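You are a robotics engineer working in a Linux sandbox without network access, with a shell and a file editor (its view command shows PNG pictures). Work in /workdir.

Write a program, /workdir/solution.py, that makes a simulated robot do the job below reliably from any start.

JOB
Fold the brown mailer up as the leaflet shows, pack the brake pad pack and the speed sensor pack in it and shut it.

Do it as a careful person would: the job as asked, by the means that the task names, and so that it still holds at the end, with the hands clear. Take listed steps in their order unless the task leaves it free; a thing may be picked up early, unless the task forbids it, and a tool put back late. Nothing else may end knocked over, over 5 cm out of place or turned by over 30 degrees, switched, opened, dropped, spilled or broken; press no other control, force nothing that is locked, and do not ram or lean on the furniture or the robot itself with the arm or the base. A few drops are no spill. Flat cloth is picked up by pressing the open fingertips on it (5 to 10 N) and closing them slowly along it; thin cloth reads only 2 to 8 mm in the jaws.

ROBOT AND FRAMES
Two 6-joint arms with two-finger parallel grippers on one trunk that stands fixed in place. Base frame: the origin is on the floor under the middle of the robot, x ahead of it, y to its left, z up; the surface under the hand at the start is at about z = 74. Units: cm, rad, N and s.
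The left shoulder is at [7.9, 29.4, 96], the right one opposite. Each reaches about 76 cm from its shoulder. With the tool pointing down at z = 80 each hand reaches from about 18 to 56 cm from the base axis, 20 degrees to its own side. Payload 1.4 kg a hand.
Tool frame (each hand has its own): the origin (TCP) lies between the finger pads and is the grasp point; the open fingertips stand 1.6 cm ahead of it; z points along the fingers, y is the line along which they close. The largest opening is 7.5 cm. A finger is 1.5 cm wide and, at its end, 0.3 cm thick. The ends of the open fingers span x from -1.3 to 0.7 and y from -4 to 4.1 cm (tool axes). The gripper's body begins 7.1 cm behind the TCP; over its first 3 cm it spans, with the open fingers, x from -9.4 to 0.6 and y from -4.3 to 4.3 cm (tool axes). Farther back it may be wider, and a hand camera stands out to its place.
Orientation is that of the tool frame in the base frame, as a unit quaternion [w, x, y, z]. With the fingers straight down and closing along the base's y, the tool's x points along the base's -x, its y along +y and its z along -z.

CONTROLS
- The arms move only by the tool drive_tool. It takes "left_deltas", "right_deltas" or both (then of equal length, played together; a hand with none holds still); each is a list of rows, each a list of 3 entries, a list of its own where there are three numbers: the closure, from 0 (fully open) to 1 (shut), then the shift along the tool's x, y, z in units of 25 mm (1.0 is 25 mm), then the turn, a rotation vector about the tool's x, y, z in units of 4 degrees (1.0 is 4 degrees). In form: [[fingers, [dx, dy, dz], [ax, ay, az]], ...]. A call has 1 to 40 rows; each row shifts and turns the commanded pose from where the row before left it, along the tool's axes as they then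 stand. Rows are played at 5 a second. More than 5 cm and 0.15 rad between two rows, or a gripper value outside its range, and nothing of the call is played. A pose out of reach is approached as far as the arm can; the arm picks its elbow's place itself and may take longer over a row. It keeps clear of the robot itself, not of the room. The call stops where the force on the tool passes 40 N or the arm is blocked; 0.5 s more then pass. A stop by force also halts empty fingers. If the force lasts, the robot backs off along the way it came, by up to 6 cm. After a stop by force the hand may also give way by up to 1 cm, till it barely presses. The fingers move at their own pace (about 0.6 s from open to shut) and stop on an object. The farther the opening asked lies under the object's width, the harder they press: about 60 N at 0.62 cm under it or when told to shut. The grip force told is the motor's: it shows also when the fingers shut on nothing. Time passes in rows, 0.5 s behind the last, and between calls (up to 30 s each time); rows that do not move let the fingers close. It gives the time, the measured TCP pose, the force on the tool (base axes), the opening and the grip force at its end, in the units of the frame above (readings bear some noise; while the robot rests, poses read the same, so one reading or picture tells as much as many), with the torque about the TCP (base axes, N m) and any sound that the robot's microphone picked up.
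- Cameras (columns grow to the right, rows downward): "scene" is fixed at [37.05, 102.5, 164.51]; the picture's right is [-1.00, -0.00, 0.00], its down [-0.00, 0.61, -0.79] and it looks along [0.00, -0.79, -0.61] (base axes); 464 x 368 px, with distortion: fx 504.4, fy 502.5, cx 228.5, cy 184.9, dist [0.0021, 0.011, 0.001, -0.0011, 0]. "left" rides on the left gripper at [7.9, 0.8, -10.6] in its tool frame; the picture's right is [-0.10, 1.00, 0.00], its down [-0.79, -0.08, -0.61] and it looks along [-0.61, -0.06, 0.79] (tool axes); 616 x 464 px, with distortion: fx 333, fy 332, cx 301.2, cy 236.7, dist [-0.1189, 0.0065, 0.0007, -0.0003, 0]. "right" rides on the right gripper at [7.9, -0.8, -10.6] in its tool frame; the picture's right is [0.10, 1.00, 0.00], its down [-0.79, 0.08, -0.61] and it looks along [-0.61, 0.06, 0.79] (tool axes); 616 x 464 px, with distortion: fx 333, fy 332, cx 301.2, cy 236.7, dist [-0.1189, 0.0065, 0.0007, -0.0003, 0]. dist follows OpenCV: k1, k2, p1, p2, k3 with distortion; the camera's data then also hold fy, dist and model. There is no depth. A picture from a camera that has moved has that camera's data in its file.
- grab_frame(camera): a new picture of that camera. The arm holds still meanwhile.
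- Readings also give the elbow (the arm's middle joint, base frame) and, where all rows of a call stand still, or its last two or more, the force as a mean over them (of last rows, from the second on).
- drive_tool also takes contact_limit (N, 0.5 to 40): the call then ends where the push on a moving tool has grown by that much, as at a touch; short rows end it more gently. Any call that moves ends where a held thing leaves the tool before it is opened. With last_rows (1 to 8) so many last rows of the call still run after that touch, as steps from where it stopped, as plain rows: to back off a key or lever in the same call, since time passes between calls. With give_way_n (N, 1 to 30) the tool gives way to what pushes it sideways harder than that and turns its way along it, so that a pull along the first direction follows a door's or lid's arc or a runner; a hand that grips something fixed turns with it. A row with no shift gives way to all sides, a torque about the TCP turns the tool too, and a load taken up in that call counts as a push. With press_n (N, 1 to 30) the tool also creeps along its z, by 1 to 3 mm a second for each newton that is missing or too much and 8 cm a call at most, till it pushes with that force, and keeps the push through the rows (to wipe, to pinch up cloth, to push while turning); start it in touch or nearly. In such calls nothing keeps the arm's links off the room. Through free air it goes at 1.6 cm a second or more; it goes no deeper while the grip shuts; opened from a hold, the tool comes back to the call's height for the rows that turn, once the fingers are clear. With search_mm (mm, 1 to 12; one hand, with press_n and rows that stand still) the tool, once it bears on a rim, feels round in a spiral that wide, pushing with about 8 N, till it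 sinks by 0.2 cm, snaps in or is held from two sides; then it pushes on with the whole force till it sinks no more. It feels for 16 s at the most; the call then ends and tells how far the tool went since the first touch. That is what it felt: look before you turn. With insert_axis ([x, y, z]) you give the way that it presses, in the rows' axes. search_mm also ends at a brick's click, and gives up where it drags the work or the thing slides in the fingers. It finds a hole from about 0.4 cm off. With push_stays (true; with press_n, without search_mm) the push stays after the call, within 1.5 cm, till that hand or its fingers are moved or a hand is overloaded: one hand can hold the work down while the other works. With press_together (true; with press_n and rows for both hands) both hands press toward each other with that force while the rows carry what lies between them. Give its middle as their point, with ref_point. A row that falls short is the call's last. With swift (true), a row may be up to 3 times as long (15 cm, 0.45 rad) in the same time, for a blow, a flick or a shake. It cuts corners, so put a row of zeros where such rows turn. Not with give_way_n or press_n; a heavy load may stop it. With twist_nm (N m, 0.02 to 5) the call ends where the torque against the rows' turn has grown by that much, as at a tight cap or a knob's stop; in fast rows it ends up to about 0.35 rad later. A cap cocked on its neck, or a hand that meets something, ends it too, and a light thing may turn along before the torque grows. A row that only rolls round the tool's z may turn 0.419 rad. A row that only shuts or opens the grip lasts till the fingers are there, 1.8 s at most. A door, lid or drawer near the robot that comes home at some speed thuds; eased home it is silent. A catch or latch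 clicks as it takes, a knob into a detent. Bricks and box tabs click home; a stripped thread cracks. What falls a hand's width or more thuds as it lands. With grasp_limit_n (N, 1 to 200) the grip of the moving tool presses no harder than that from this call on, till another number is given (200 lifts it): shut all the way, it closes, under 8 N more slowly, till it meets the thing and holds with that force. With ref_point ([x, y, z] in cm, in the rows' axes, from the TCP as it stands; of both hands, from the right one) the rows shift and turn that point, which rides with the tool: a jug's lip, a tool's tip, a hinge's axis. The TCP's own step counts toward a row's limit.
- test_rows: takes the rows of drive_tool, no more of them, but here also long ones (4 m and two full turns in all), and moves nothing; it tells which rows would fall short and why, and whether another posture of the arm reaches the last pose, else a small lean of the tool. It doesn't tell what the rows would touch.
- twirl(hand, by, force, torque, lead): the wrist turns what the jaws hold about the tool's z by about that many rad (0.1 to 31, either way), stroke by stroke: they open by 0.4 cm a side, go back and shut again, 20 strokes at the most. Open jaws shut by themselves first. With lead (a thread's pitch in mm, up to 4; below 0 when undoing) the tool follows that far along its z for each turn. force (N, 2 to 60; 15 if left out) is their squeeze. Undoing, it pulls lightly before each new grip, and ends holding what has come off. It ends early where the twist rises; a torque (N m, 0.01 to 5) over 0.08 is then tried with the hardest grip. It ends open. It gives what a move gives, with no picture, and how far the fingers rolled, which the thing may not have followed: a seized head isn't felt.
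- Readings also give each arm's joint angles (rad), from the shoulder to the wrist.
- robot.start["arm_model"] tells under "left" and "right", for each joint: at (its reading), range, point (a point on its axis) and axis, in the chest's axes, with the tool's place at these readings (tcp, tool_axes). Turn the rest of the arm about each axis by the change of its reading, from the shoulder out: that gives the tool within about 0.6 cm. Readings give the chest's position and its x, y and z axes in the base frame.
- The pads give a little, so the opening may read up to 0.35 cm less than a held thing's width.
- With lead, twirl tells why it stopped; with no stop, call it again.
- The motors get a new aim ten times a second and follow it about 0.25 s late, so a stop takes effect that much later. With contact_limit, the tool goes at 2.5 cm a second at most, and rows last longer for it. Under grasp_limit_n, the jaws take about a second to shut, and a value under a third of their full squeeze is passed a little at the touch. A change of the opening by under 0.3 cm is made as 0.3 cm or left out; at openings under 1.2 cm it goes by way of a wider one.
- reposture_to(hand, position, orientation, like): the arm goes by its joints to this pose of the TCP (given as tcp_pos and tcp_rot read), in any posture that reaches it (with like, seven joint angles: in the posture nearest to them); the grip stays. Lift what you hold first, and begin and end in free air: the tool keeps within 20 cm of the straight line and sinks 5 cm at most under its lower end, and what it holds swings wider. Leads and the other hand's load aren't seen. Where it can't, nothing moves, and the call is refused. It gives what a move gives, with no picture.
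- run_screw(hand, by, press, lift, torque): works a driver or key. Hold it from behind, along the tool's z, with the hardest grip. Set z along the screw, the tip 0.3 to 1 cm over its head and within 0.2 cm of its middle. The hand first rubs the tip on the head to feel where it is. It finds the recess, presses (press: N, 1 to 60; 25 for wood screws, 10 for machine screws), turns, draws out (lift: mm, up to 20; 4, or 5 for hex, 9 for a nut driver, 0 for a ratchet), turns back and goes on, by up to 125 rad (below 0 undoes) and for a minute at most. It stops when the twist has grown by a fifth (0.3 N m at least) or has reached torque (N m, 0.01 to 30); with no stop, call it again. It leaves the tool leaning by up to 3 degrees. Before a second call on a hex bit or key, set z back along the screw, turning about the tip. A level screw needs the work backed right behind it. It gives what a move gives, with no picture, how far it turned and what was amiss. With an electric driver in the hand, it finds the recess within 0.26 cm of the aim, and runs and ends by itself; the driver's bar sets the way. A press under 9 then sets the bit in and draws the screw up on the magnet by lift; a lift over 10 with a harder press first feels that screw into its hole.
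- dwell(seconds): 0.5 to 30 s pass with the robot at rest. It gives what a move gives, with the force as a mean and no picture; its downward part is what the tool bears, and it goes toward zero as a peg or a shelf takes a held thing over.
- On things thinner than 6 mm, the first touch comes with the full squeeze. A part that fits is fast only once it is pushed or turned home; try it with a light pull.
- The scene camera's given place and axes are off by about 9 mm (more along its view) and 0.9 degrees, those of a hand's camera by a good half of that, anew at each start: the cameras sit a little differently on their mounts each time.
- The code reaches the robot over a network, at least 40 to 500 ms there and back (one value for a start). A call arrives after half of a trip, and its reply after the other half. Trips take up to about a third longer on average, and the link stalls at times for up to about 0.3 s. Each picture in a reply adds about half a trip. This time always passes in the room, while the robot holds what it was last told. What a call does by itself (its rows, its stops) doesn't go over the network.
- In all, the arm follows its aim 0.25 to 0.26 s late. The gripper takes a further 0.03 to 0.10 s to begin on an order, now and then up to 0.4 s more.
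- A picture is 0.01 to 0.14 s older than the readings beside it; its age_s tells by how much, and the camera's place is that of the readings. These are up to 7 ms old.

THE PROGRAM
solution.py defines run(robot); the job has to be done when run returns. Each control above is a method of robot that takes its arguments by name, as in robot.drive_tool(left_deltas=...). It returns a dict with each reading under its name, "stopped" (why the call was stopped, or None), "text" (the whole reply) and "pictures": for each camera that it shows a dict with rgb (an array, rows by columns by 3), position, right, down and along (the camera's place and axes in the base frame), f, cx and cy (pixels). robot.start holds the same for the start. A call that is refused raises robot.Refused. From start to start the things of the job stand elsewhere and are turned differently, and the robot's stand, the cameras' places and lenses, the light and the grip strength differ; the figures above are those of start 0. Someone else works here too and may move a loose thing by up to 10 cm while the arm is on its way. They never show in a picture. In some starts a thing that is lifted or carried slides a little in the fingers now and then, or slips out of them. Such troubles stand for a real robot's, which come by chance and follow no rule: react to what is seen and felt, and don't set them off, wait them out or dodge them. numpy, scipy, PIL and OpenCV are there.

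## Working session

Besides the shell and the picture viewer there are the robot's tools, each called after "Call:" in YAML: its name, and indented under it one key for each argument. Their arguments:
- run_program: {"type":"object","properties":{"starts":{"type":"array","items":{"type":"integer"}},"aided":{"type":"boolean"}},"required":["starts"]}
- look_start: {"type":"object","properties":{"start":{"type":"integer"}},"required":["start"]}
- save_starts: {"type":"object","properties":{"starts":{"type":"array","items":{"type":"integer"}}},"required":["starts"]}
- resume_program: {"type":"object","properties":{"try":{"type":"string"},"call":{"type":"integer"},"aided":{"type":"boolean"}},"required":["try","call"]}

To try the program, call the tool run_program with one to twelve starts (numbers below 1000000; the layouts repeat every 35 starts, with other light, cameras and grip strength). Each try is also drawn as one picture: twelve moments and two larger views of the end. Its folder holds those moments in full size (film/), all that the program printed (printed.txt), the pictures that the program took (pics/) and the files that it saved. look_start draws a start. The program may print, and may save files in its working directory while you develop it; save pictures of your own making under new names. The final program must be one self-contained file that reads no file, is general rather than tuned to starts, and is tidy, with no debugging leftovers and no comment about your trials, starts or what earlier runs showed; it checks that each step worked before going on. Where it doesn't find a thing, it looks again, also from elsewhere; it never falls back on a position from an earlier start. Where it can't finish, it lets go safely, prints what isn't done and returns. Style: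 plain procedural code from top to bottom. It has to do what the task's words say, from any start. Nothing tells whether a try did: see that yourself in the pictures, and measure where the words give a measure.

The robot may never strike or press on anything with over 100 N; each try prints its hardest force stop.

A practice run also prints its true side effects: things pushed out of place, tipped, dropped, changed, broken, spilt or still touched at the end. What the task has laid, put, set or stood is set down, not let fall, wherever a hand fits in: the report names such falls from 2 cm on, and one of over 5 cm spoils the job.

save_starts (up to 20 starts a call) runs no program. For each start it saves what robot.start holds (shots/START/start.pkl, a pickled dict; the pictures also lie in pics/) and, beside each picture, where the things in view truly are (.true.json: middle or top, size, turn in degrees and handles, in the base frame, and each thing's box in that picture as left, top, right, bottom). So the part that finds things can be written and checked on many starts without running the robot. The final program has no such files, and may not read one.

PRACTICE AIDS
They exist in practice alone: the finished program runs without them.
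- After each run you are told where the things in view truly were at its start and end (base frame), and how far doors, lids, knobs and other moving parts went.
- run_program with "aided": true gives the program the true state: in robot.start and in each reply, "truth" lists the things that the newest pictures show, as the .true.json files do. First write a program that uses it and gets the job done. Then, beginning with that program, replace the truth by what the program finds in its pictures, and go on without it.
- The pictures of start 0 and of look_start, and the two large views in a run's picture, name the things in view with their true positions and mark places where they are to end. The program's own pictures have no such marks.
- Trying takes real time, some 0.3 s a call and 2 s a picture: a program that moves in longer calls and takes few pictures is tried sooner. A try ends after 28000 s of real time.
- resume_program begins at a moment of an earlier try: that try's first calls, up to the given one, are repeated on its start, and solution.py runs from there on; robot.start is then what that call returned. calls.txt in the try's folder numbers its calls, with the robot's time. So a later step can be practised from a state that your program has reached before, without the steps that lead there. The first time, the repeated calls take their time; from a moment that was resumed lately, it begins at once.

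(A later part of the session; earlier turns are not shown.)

```bash
cd /workdir; ls; wc -l src/*; cat src/a_arm.py
```

```text
cal0.pkl
cal10.pkl
cal_off.py
err0.pkl
err0.py
err1.py
exp.py
exp_a.py
exp_lift.py
fit0.py
kin.py
kp.py
last.sh
lib0.py
mk.sh
mos.py
off.py
old
ov.py
pics
pr.sh
runs
shots
solution.py
src
start0
t.py
tips0.py
tips1.py
top.py
tr.py
v
  279 src/a_arm.py
   99 src/d_model.py
  185 src/e_plan.py
  299 src/f_cam.py
  133 src/g_steps.py
  206 src/h_more.py
  185 src/i_lid.py
   82 src/x_dev.py
 1468 total
import cv2
import numpy as np
from scipy.optimize import least_squares
from scipy.spatial.transform import Rotation

TABLE = 74.0
HANDS = ("left", "right")
SIDE = {"left": 1, "right": -1}
OTHER = {"left": "right", "right": "left"}
DOWN = np.diag([-1.0, 1.0, -1.0])
TIP = 1.6
JAW = 7.5
BACKLASH = np.array([3.2, 1.5, 0.5, 3.3, 3.3, 4.5]) * 1e-3
DRAG_UP = np.array([6.0, 23.0, 13.0, 22.0, 19.0, 19.0]) * 1e-3
DRAG_DOWN = np.array([6.0, 29.0, 20.0, 24.0, 20.0, 19.0]) * 1e-3
STIFFNESS = np.array([80.0, 80.0, 80.0, 10.0, 10.0, 10.0])
# An arm's errors: joint offsets, camera shift and turn, sag of four joints, shoulder shift and turn.
ERROR_MEAN = np.r_[np.zeros(12), 0.008, 0.009, 0.011, -0.005, np.zeros(6)]
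ERROR_SPREAD = np.r_[0.012, 0.02, 0.02, 0.035, 0.035, 0.04, [0.5] * 3, [0.008] * 3, [0.006] * 4, [0.25] * 3, [0.006] * 3]

S = {}


class Hitch(Exception):
    """A step could not be done this time."""


# ---------------------------------------------------------------- geometry

def turn(axis, degrees):
    return Rotation.from_euler(axis, degrees, degrees=True).as_matrix()


def spin(vector):
    return cv2.Rodrigues(np.asarray(vector, float))[0]


def unspin(R):
    return Rotation.from_matrix(R).as_rotvec()


def unit(v):
    v = np.asarray(v, float)
    return v / np.linalg.norm(v)


def frame(z, x):
    z = unit(z)
    x = unit(np.asarray(x, float) - z * np.dot(x, z))
    return np.c_[x, np.cross(z, x), z]


def wrap(degrees):
    return (degrees + 180.0) % 360.0 - 180.0


# ---------------------------------------------------------------- the arms

def about(axis, angle):
    """The turn about one of the three axes, for any number of angles."""
    R = np.zeros(np.shape(angle) + (3, 3))
    a, b = (axis + 1) % 3, (axis + 2) % 3
    R[..., axis, axis] = 1
    R[..., a, a] = R[..., b, b] = np.cos(angle)
    R[..., b, a] = np.sin(angle)
    R[..., a, b] = -R[..., b, a]
    return R


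def links(hand, q):
    """The shoulder, the elbow, the forearm's end and the wrist, for any number of postures."""
    slopes = np.stack([0 * q[..., 0] + np.pi / 2, q[..., 1], q[..., 1] + q[..., 2] - 0.2402, q[..., 1:4].sum(-1)])
    lengths = np.array([2, 26.4, 25.22, 7.4]).reshape((4,) + (1,) * (q.ndim - 1))
    out, up = np.cumsum(lengths * np.sin(slopes), 0), np.cumsum(lengths * np.cos(slopes), 0)
    return np.stack([6 + out * np.cos(q[..., 0]), 30 * SIDE[hand] + out * np.sin(q[..., 0]), 96 + up], -1)


def forward(hand, q):
    """The TCP's pose at the given joint angles, as the robot reckons it."""
    R = about(2, q[..., 0]) @ about(1, q[..., 1:4].sum(-1) - np.pi) @ about(0, q[..., 4]) @ about(2, q[..., 5]) @ DOWN
    return links(hand, q)[3] + 16.63 * R[..., 2] + 4.4 * R[..., 0], R


def inverse(hand, p, R):
    """The joint angles for poses, and the room that is left to the nearest limit (below 0: out of reach)."""
    w = p - 16.63 * R[..., 2] - 4.4 * R[..., 0] - [6, 30 * SIDE[hand], 96]
    yaw = np.arctan2(w[..., 1], w[..., 0])
    M = about(2, -yaw) @ R @ DOWN
    pitch, roll = np.arctan2(M[..., 0, 2], M[..., 2, 2]), np.arctan2(M[..., 1, 0], M[..., 1, 1])
    lean = -np.arcsin(np.clip(M[..., 1, 2], -1, 1))
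    out, up = np.hypot(w[..., 0], w[..., 1]) - 2 + 7.4 * np.sin(pitch), w[..., 2] + 7.4 * np.cos(pitch)
    span = np.hypot(out, up)
    bend = np.arccos(np.clip((span ** 2 - 26.4 ** 2 - 25.22 ** 2) / (2 * 26.4 * 25.22), -1, 1))
    shoulder = np.arctan2(out, up) - np.arctan2(25.22 * np.sin(bend), 26.4 + 25.22 * np.cos(bend))
    elbow = bend + 0.2402
    q = np.stack([yaw, shoulder, elbow, pitch - shoulder - elbow + np.pi, lean, roll], -1)
    return q, np.min([(51.62 - span) / 10, 1.536 - abs(q[..., 3]), 1.536 - abs(lean), 2.06 - abs(roll), 3.05 - elbow], 0)


def deflection(q, errors):
    """How far the links stand from what the motors read: offsets, and sag under their own weight."""
    pitch = q[1] + q[2] + q[3] - np.pi
    wrist = -np.sin(pitch) * (7.4 + 5.6 * np.cos(q[4]))
    elbow = wrist + 50.4 * np.sin(q[1] + q[2] - 0.2402)
    shoulder = elbow + 92.4 * np.sin(q[1])
    load = np.array([shoulder / 100, elbow / 50, wrist / 10, np.sin(q[4]) * np.cos(pitch)])
    return errors[:6] + np.r_[0, errors[12:16] * load, 0]


def true_pose(hand, q, lag=0.0, errors=None):
    errors = S[hand]["errors"] if errors is None else errors
    p, R = forward(hand, q + deflection(q, errors) - BACKLASH * lag)
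    foot, lean = np.array([6, 30 * SIDE[hand], 92.0]), spin(errors[19:22])
    return foot + lean @ (p - foot) + errors[16:19], lean @ R


def joints_for(hand, p, R):
    """The motor angles that truly bring the TCP to a pose, and the room left to the limits."""
    errors = S[hand]["errors"]
    foot, lean = np.array([6, 30 * SIDE[hand], 92.0]), spin(errors[19:22])
    q, room = inverse(hand, foot + lean.T @ (p - errors[16:19] - foot), lean.T @ R)
    q = q - deflection(q - deflection(q, errors), errors)
    return q, min(room, 1.536 - abs(q[3]), 1.536 - abs(q[4]), 2.06 - abs(q[5]))


def jacobian(hand, q):
    p, R = forward(hand, q)
    moved = [forward(hand, q + 1e-5 * e) for e in np.eye(6)]
    return np.array([np.r_[a - p, unspin(B @ R.T)] for a, B in moved]).T / 1e-5


def effort(hand, q, force):
    """How far the motors have to aim beyond q for the fingertips to push with a force."""
    if not np.any(force):
        return np.zeros(6)
    moment = np.cross(TIP * forward(hand, q)[1][:, 2], force[:3]) + 100 * force[3:]
    return jacobian(hand, q).T @ np.r_[force[:3], moment] / 100 / STIFFNESS


def take_readings(reply):
    S["reply"] = reply
    S["clicks"] += str(reply.get("heard")).count("click")
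    for hand in HANDS:
        arm, j, side = S[hand], reply[hand + "_joint angles"], SIDE[hand]
        arm["q"] = np.array([-side * j[0], j[1], j[3], j[4], side * (j[5] - np.pi / 2), side * j[6]])
        arm["opening"] = reply[hand + "_opening"]
        arm.setdefault("aim", arm["q"].copy())
        arm.setdefault("asked", arm["opening"])
        pull = arm["aim"] - arm["q"] - effort(hand, arm["q"], arm["force"])
        arm["lag"] = np.clip(pull / np.where(pull > 0, DRAG_UP, DRAG_DOWN), -1, 1)


def set_up(robot):
    S.clear()
    S.update(robot=robot, box=np.array([200.0, 0, 0]), site=SITE, folds=dict(FLAT), packs={}, clicks=0,
             spread=np.diag(np.r_[np.zeros(FOLDS.stop), ERROR_SPREAD, ERROR_SPREAD] ** 2))
    for hand in HANDS:
        S[hand] = {"errors": ERROR_MEAN.copy(), "force": np.zeros(6), "whites": []}
    take_readings(robot.start)


def pose_of(hand):
    """Where the fingertips truly are, and the tool's axes."""
    p, R = true_pose(hand, S[hand]["q"], S[hand]["lag"])
    return p + TIP * R[:, 2], R


def play(aims, **options):
    """Plays, for each hand named, a list of (motor aim, opening). Says whether all of it was played."""
    count = max(len(steps) for steps in aims.values())
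    steps = {hand: [(S[hand]["aim"], None)] + list(s) + [s[-1]] * (count - len(s)) for hand, s in aims.items()}
    rows, ends = {hand: [] for hand in aims}, {hand: [] for hand in aims}
    for k in range(count):
        parts = 1
        for hand, s in steps.items():
            (p0, R0), (p1, R1) = forward(hand, s[k][0]), forward(hand, s[k + 1][0])
            parts = max(parts, int(max(np.linalg.norm(p1 - p0) / 4.6, np.linalg.norm(unspin(R0.T @ R1)) / 0.14)) + 1)
        for hand, s in steps.items():
            between, closure = np.linspace(s[k][0], s[k + 1][0], parts + 1), float(np.clip(1 - s[k + 1][1] / JAW, 0, 1))
            for q0, q1 in zip(between[:-1], between[1:]):
                (p0, R0), (p1, R1) = forward(hand, q0), forward(hand, q1)
                rows[hand].append([closure, (R0.T @ (p1 - p0) / 2.5).tolist(), (np.degrees(unspin(R0.T @ R1)) / 4).tolist()])
                ends[hand].append((q1, s[k + 1][1]))
    total = len(next(iter(rows.values())))
    for first in range(0, total, 40):
        last = min(first + 40, total) - 1
        reply = S["robot"].drive_tool(**{hand + "_deltas": rows[hand][first:last + 1] for hand in rows}, **options)
        for hand in rows:
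            S[hand]["aim"], S[hand]["asked"] = ends[hand][last]
        take_readings(reply)
        dev_reply(reply)
        if reply["stopped"] or "out of reach" in reply["text"]:
            idle = {hand: [(S[hand]["aim"], S[hand]["asked"])] for hand in HANDS if hand not in rows and S[hand]["force"].any()}
            S["slipped"] = "left the tool" in (reply["stopped"] or "")
            for hand in HANDS if reply["stopped"] else rows:
                S[hand].update(aim=S[hand]["q"].copy(), force=S[hand]["force"] * (S["slipped"] and hand in idle))
            if S["slipped"] and idle:
                play(idle)
            return False
    return True


def within_limits(q):
    return np.clip(q, [-2.5, -1.5, 0.27, -1.53, -1.53, -2.05], [2.5, 2.05, 3.04, 1.53, 1.53, 2.05])


def against_friction(hand, route):
    """For a route of (posture, opening, force), motor aims that lead each joint by its friction and its load."""
    arm = S[hand]
    lag, before, aims = arm["lag"], arm["q"], []
    for q, opening, force in route:
        lag = np.clip(lag + (q - before) / 0.003, -1, 1)
        before, arm["force"] = q, force
        lead = lag * (np.where(lag > 0, DRAG_UP, DRAG_DOWN) + BACKLASH) + effort(hand, q, force)
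        aims.append((within_limits(q + lead), opening))
    return aims


def stop(tip, R=np.eye(3), opening=0.0, force=(0, 0, 0), step=1.5, exact=0.0, **more):
    """A point on a hand's way: step is its pace there in cm a row, exact how near it has to come."""
    return dict(tip=np.asarray(tip, float), R=R, opening=opening, force=np.r_[force, 0, 0, 0.0][:6], step=step, exact=exact, **more)


def route_through(hand, way):
    route, last = [], stop(*pose_of(hand), opening=S[hand]["asked"], force=S[hand]["force"])
    for goal in way:
        swing = unspin(last["R"].T @ goal["R"])
        rows = max(np.linalg.norm(goal["tip"] - last["tip"]) / goal["step"], np.linalg.norm(swing) / min(0.13, 0.1 * goal["step"]),
                   np.linalg.norm(goal["force"] - last["force"]) / 3, abs(goal["opening"] - last["opening"]) / goal["step"] / 1.5)
        rows = goal.get("rows", int(rows) + 1)
        for t in np.arange(1, rows + 1) / rows:
            tip, opening, force = [last[key] + (goal[key] - last[key]) * t for key in ("tip", "opening", "force")]
            R = last["R"] @ spin(swing * t)
            q, room = joints_for(hand, tip - TIP * R[:, 2], R)
            if room < -0.1:
                raise Hitch("a pose is out of the %s arm's reach" % hand)
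            route.append((q, opening, force))
        last = goal
    return route


def move(hand, way, **options):
    """Takes the fingertips along a way of stops. Says whether nothing stopped them."""
    first = 0
    for k, goal in enumerate(way):
        if goal["exact"] or goal.get("pause") or S.get('verbose',0)>1 or k == len(way) - 1:
            for _ in range(3):
                aims = against_friction(hand, route_through(hand, way[first:k + 1]))
                if play({hand: aims + aims[-1:] * int(goal.get("pause", 0) / 0.2)}, **options):
                    break
                if not S["slipped"] or first < k:
                    return False
            if goal["exact"]:
                settle(hand, goal)
            dev_stop(hand, goal)
            if np.linalg.norm(pose_of(hand)[0] - goal["tip"]) > goal.get("near", 99):
                return False
            first = k + 1
    return True


def settle(hand, goal, tries=4):
    """Corrects each joint by what it still misses."""
    arm = S[hand]
    wanted = joints_for(hand, goal["tip"] - TIP * goal["R"][:, 2], goal["R"])[0]
    for _ in range(tries):
        if not goal["exact"] < np.linalg.norm(pose_of(hand)[0] - goal["tip"]) < goal.get("mend", 1.2):
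            break
        miss = wanted - (arm["q"] - BACKLASH * arm["lag"])
        drag = np.where(miss > 0, DRAG_UP, -DRAG_DOWN)
        rest = arm["q"] + effort(hand, arm["q"], arm["force"])
        aim = np.where((arm["aim"] - rest) / drag > 0.4, arm["aim"] + miss, rest + miss + 0.8 * drag)
        aim = np.where(np.abs(miss) > [0.0012, 0.0015, 0.0015, 0.003, 0.004, 0.01], aim, arm["aim"])
        if not play({hand: [(within_limits(aim), arm["asked"])]}):
            break


def jaws(hand, opening, rows=2, **options):
    play({hand: [(S[hand]["aim"], opening)] * rows}, **options)
```

```bash
cd /workdir; cat src/d_model.py; cat src/e_plan.py
```

```text
# ---------------------------------------------------------------- the mailer

def panel_table():
    """Each panel's parent, a point on its crease, the way it points from there, and its corners, all lying flat."""
    def both(half):
        return half + [(-x, y) for x, y in half[::-1]]

    table = {"base": (None, (0, 5.65), (0, -1), both([(9.32, -5.65), (9.32, 5.65)])),
             "front": ("base", (0, -5.65), (0, -1), both([(9, -11.37), (9, -5.65)])),
             "back": ("base", (0, 5.65), (0, 1), both([(9, 5.65), (9, 11.45)])),
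             "lid": ("back", (0, 11.45), (0, 1), both([(8.2, 11.45), (8.2, 22.43)])),
             "tuck": ("lid", (0, 22.43), (0, 1), both([(7.75, 22.43), (7.75, 25.2), (7.4, 26.4), (6.6, 27.25), (5.6, 27.5)]))}
    ear = [(9, 5.98), (14.1, 5.98), (14.1, 9.65), (11.6, 11.05), (9, 11.2)]
    for side, mark in ((1, "+"), (-1, "-")):
        for name, parent, corners in (
                ("front ear", "front", [(x, -y) for x, y in ear]),
                ("back ear", "back", ear),
                ("wing", "lid", [(8.2, 11.7), (9.2, 11.9), (10.2, 12.55), (11.3, 13.7), (13, 16.2), (13, 20.05), (8.2, 21.7)]),
                ("outer", "base", [(9.32, -5.8), (15.12, -5.8), (15.12, 5.8), (9.32, 5.8)]),
                ("top", "outer" + mark, [(15.12, -5.42), (15.8, -5.42), (15.8, 5.42), (15.12, 5.42)]),
                ("inner", "top" + mark, [(15.8, -5.42), (21.3, -5.1), (21.3, 5.1), (15.8, 5.42)])):
            table[name + mark] = (parent, (side * corners[0][0], 0), (side, 0), [(side * x, y) for x, y in corners])
    panels = {}
    for name, (parent, crease, outward, corners) in table.items():
        corners = np.array(corners, float)
        sides = np.roll(corners, -1, 0) - corners
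        normals = sides[:, ::-1] * [1, -1] / np.linalg.norm(sides, axis=1)[:, None]
        normals *= np.sign(((corners - corners.mean(0)) * normals).sum(1))[:, None]
        panels[name] = {"parent": parent, "crease": np.r_[crease, MID], "axis": np.cross(np.r_[outward, 0.0], [0, 0, 1.0]),
                        "corners": corners, "normals": normals, "limits": (corners * normals).sum(1)}
    return panels


MID = 0.15
PANELS = panel_table()
FLAT = {name: 0.0 for name in PANELS}


def box_frame(box):
    """The mailer's origin and axes from its x, y, heading and, where it is lifted, its height."""
    return np.array([box[0], box[1], TABLE + sum(box[3:])]), turn("z", box[2])


def folded(folds):
    """For each panel, the turn and shift that take it from lying flat to where it is, in the mailer's frame."""
    places = {None: (np.eye(3), np.zeros(3))}
    for name, panel in PANELS.items():
        R, t = places[panel["parent"]]
        own = spin(panel["axis"] * np.radians(folds[name]))
        places[name] = (R @ own, t + R @ (panel["crease"] - own @ panel["crease"]))
    return places


def on_panel(name, point, folds):
    R, t = folded(folds)[name]
    return R @ np.asarray(point, float) + t


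def gaps_to_card(points, folds):
    """For each panel, its name and how far points, in the mailer's frame, are from it."""
    for name, (R, t) in list(folded(folds).items())[1:]:
        local = (points - t) @ R
        beside = np.maximum((local[..., :2] @ PANELS[name]["normals"].T - PANELS[name]["limits"]).max(-1), 0)
        yield name, np.hypot(beside, local[..., 2] - MID) - MID


# ---------------------------------------------------------------- the arms' bulk, as balls (x, y, z, radius)

def finger_balls():
    balls = []
    for depth, thick, back in ((0.2, 0.35, 0.7), (0.9, 0.5, 1.4), (1.7, 0.65, 2.2), (2.6, 0.9, 3.0), (3.6, 1.25, 4.0),
                               (4.8, 1.7, 5.2), (6.0, 2.3, 7.2), (7.2, 2.9, 9.4)):
        for x in np.linspace(0.65 - thick / 2, thick / 2 - back, min(int((back + 0.65) / 0.9) + 1, 4)):
            balls.append([x, thick / 2, TIP - depth, thick / 2])
    return np.array(balls)


FINGER = finger_balls()
BODY = np.array([[x, y, -8.1, 1.7] for x in (-8, -5.6, -3.2, -0.8) for y in (-3.2, 0, 3.2)]
                + [[-4.4, 0, -11, 3.1], [-4.4, 0, -14, 3.1], [8.8, 0, -11.8, 2.3], [5.5, 0, -13, 1.2], [2, 0, -13, 1.2]])
# The balls that make up each finger, the hand, its camera, the wrist, the forearm and the upper arm.
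LIMBS = [np.arange(len(FINGER)), len(FINGER) + np.arange(len(FINGER))] + [
    2 * len(FINGER) + np.array(limb) for limb in (range(14), (14, 15, 16), (17, 18, 22), range(22, 28), (19, 20, 21))]


def arm_balls(hand, q, opening):
    """The balls of an arm, in the base frame, for any number of postures; the fingers' come first."""
    p, R = forward(hand, q)
    fingers = FINGER + [0, opening / 2, 0, 0]
    own = np.r_[fingers, fingers * [1, -1, 1, 1], BODY]
    centres = p[..., None, :] + own[:, :3] @ np.swapaxes(R, -1, -2)
    shoulder, elbow, knuckle, wrist = links(hand, q)
    hinge = about(2, q[..., 0])[..., 1]
    crook = elbow + 0.24 * np.cross(knuckle - elbow, hinge)
    chain = [wrist, wrist + 0.7 * np.cross(wrist - knuckle, hinge), elbow, (elbow + shoulder) / 2, 0.75 * elbow + 0.25 * shoulder]
    chain += [knuckle + (crook - knuckle) * t for t in (0, 0.2, 0.4, 0.6, 0.8, 1)]
    return np.concatenate([centres, np.stack(chain, -2)], -2), np.r_[own[:, 3], [3.7] * len(chain)]


# ---------------------------------------------------------------- choosing how the hands stand

UP = np.array([0.0, 0.0, 1.0])
FINGERS = 2 * len(FINGER)
TIPS = np.r_[np.tile(FINGER[:, 2] > -0.5, 2), np.zeros(len(BODY) + 11, bool)]
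HULL = np.array([[0, 3.3, -0.4, 3.5], [0, -3.3, -0.4, 3.5], [-4.3, 0, -7.3, 8.5], [8.7, 0, -12.1, 3.5]])
SWAYING = ("lid", "tuck", "wing+", "wing-")
COARSE = np.r_[np.tile((FINGER[:, 2] > 1.2) | (FINGER[:, 2] < -2.5), 2), np.ones(len(BODY) + 11, bool)]


def to_room(point):
    origin, B = box_frame(S["box"])
    return origin + B @ np.asarray(point, float)


def to_mailer(points, box=None):
    origin, B = box_frame(S["box"] if box is None else box)
    return (points - origin) @ B


def pokes(toward, spread, tilts, best):
    """Tool axes that point down and, tilted, toward a heading or beside it, at any roll; with what each costs."""
    options = []
    for tilt in tilts:
        for aside in spread if tilt else [0]:
            R = turn("z", np.degrees(np.arctan2(toward[1], toward[0])) + aside) @ turn("y", -tilt) @ DOWN
            options += [(R @ turn("z", roll), abs(tilt - best) / 150 + abs(aside) / 300) for roll in range(0, 360, 30)]
    return options


def straddles(across, pitches, best=0.0):
    """Tool axes whose fingers close along a line, pitched about it; with what each costs."""
    across = unit(across)
    z = unit(across * across[2] - UP)
    return [(spin(across * np.radians(pitch)) @ frame(z, flip * np.cross(across, z)), abs(pitch - best) / 150)
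            for pitch in pitches for flip in (1, -1)]


def clearance(centres, radii, at):
    """How clear an arm's balls are, at a stop, of the card, the table and the packs: 1 is ample, 0 touches.

    The fingertips may touch the panels that the stop names under touch, the whole fingers those under grip.
    """
    local, folds = to_mailer(centres, at.get("box")), dict(S["folds"], **at.get("folds", {}))
    finger = np.arange(len(radii)) < FINGERS
    ample, gap = np.where(finger, 0.5, 1.3), np.full(local.shape[:-1], 99.0)
    for name, near in gaps_to_card(local, folds):
        if name in at.get("clasp", ()):
            continue
        if name in at.get("grip", ()):
            near = near + 99 * finger
        elif name in at.get("touch", ()):
            near = near + 99 * TIPS + 0.4 * finger
        elif name in SWAYING:
            near = near - at.get("sway", 0.1) * np.maximum(local[..., 2] - 3, 0)
        gap = np.minimum(gap, near)
    gap = np.minimum(gap, np.where(TIPS, 99, centres[..., 2] - TABLE))
    for pack in S["packs"].values():
        if "pack" not in at.get("grip", ()):
            near = (centres - [pack["x"], pack["y"], TABLE + 0.85]) @ turn("z", pack["yaw"])
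            gap = np.minimum(gap, np.linalg.norm(np.maximum(np.abs(near) - np.array(pack["size"]) / 2, 0), axis=-1) - 0.5)
    return ((gap - radii) / ample).min(-1)


def gap_to_body(hand, q):
    """How far the hull that the robot keeps round a hand is from its chest and shoulders."""
    p, R = forward(hand, q)
    centres = np.abs(p[..., None, :] + HULL[:, :3] @ np.swapaxes(R, -1, -2))
    chest = np.linalg.norm(np.maximum(centres - [14.6, 40, 85.3], 0), axis=-1)
    shoulder = np.linalg.norm(np.maximum(np.abs(centres - [6.8, 30, 92]) - [0, 0, 5], 0), axis=-1) - 3.7
    return (np.minimum(chest, shoulder) - HULL[:, 3]).min(-1)


def gap_between(a, a_radii, b, b_radii):
    a, b = a[..., COARSE, :], b[..., COARSE, :]
    squares = (a ** 2).sum(-1)[..., :, None] + (b ** 2).sum(-1)[..., None, :] - 2 * a @ np.swapaxes(b, -1, -2)
    return (np.sqrt(np.maximum(squares, 0)) - a_radii[COARSE, None] - b_radii[COARSE]).min((-1, -2))


def rate(hand, way, options, keep):
    """The best of the options (axes, cost, shift) for a hand to go a way: (score, axes, shift, balls at each stop)."""
    axes, costs = np.array([o[0] for o in options]), np.array([o[1] for o in options])
    shifts = np.array([o[2] if len(o) > 2 else np.zeros(3) for o in options])
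    postures, score = [], np.ones(len(options))
    for s in way:
        origin, B = box_frame(s.get("box", S["box"]))
        R = B @ s["R"] @ axes
        q, room = inverse(hand, origin + (s["tip"] + shifts @ s["R"].T) @ B.T - TIP * R[..., 2], R)
        postures.append(q)
        score = np.min([score, (room - 0.03) / 0.15, (gap_to_body(hand, q) - 0.8 - np.linalg.norm(s["force"]) / 8) / 2.5], 0)
    alive, balls = np.nonzero(score > 0)[0], []
    if not len(alive):
        return []
    for s, q in zip(way, postures):
        balls.append(arm_balls(hand, q[alive], s["opening"]))
        score[alive] = np.minimum(score[alive], clearance(*balls[-1], s))
    centres = np.stack([b[0] for b in balls], 1).astype(np.float32)
    order = [k for k in np.argsort(costs[alive] - score[alive])[:keep] if score[alive[k]] > 0]
    return [dict(score=score[alive[k]], cost=costs[alive[k]], axes=axes[alive[k]], shift=shifts[alive[k]], balls=centres[k],
                 radii=balls[0][1]) for k in order]


def holding_way(way):
    return [stop([0, 0, 0.3], force=-20 * UP, folds=s.get("folds", {}), touch=s.get("under", ("base", "outer+", "outer-"))) for s in way]


def holds(spots):
    """Ways to press a closed hand on any of some spots (x, y, z, cost)."""
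    return shifted([(R, np.arccos(-R[2, 2]) / 4) for R, _ in pokes([1, 0], range(0, 360, 30), (0, 15, 28, 40), 0)[::2]], spots)


def standing(hand):
    """An arm where it is, in the form of a rated option."""
    centres, radii = arm_balls(hand, S[hand]["q"] + deflection(S[hand]["q"], S[hand]["errors"]), S[hand]["opening"])
    return dict(score=1.0, cost=0.0, balls=centres[None], radii=radii)


def choose(way, options, other_way=None, other_options=None, hands=HANDS):
    """Which hand goes a way and how, and how the other goes its own; without one, it stays where it is."""
    best, plan = -9.0, None
    for hand in hands:
        firsts = rate(hand, way, options, 40)
        seconds = rate(OTHER[hand], other_way, other_options, 250) if firsts and other_way else [standing(OTHER[hand])]
        count = min(len(way), len(other_way or way))
        for first in firsts if seconds else []:
            if first["score"] - first["cost"] <= best:
                break
            apart = gap_between(first["balls"][:count], first["radii"], np.array([s["balls"][:count] for s in seconds]), first["radii"]).min(1)
            score = np.minimum(np.minimum([s["score"] for s in seconds], (apart - 2.5) / 3.5), first["score"])
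            total = np.where(score > 0, score - first["cost"] - [s["cost"] for s in seconds], -9)
            if total.max() > best:
                k = total.argmax()
                best, plan = total[k], dict(first, hand=hand, score=score[k], other=dict(seconds[k], hand=OTHER[hand]))
    if plan is None:
        raise Hitch("the hands find no room for this")
    dev_plan(plan)
    return plan


def in_room(plan, way):
    """A way in the mailer's frame, as the chosen hand goes it."""
    stops = []
    for s in way:
        origin, B = box_frame(s.get("box", S["box"]))
        stops.append(dict(s, tip=origin + B @ (s["tip"] + s["R"] @ plan["shift"]), R=B @ s["R"] @ plan["axes"], force=(s["force"].reshape(2, 3) @ B.T).ravel()))
    return stops


def travel(hand, goal):
    """Goes to a stop through free air, by the joints, over or round whatever is in the way."""
    arm, other = S[hand], S[OTHER[hand]]
    if np.abs(arm["aim"] - arm["q"]).max() > 0.06 and not arm["force"].any():
        arm["aim"] = arm["q"] + np.clip(arm["aim"] - arm["q"], -0.5 * DRAG_DOWN, 0.5 * DRAG_UP)
    start, end = arm["q"], within_limits(joints_for(hand, goal["tip"] - TIP * goal["R"][:, 2], goal["R"])[0])
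    obstacle = arm_balls(OTHER[hand], other["q"], other["opening"])
    opening = max(arm["asked"], goal["opening"])
    chance, best, t = np.random.default_rng(0), (-99.0, None), np.linspace(0, 1, 12)[:, None]
    for attempt in range(80):
        lift = np.array([0, -0.12 * min(attempt, 3 + attempt % 3), 0, 0, 0, 0])
        vias = [within_limits(q + lift + chance.normal(0, [0.3, 0.15, 0.15, 0.2, 0.2, 0.3]) * (attempt > 5)) for q in (start, end)]
        corners = [start] + vias + [end]
        path = np.concatenate([a + (b - a) * t for a, b in zip(corners[:-1], corners[1:])])
        centres, radii = arm_balls(hand, path + deflection(start, arm["errors"]), opening)
        clear = np.min([clearance(centres, radii + arm.get("load", 0.0) * TIPS, {}) / 2.5,
                        gap_between(centres, radii, *obstacle) / 5, gap_to_body(hand, path) / 2.5], 0)
        tips = forward(hand, path)[0]
        needed = np.minimum(min(clear[0], 1) + np.linalg.norm(tips - tips[0], axis=1) / 8 - 0.15,
                            min(clear[-1], 1) + np.linalg.norm(tips - tips[-1], axis=1) / 8 - 0.15)
        margin = (clear - np.minimum(needed, 1)).min()
        if margin > best[0]:
            best = margin, corners
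        if margin >= 0:
            break
    dev_travel(hand, attempt, best[0])
    route = []
    for a, b in zip(best[1][:-1], best[1][1:]):
        rows = int(np.ceil(max(np.linalg.norm(forward(hand, a)[0] - forward(hand, b)[0]) / 3.5, np.abs(a - b).max() / 0.125)))
        route += [(a + (b - a) * k / rows, arm["asked"], np.zeros(6)) for k in range(1, rows + 1)]
    route.append((end, goal["opening"], np.zeros(6)))
    if not play({hand: against_friction(hand, route)}):
        raise Hitch("the %s arm was stopped on its way" % hand)
    if goal["exact"]:
        settle(hand, goal)
```

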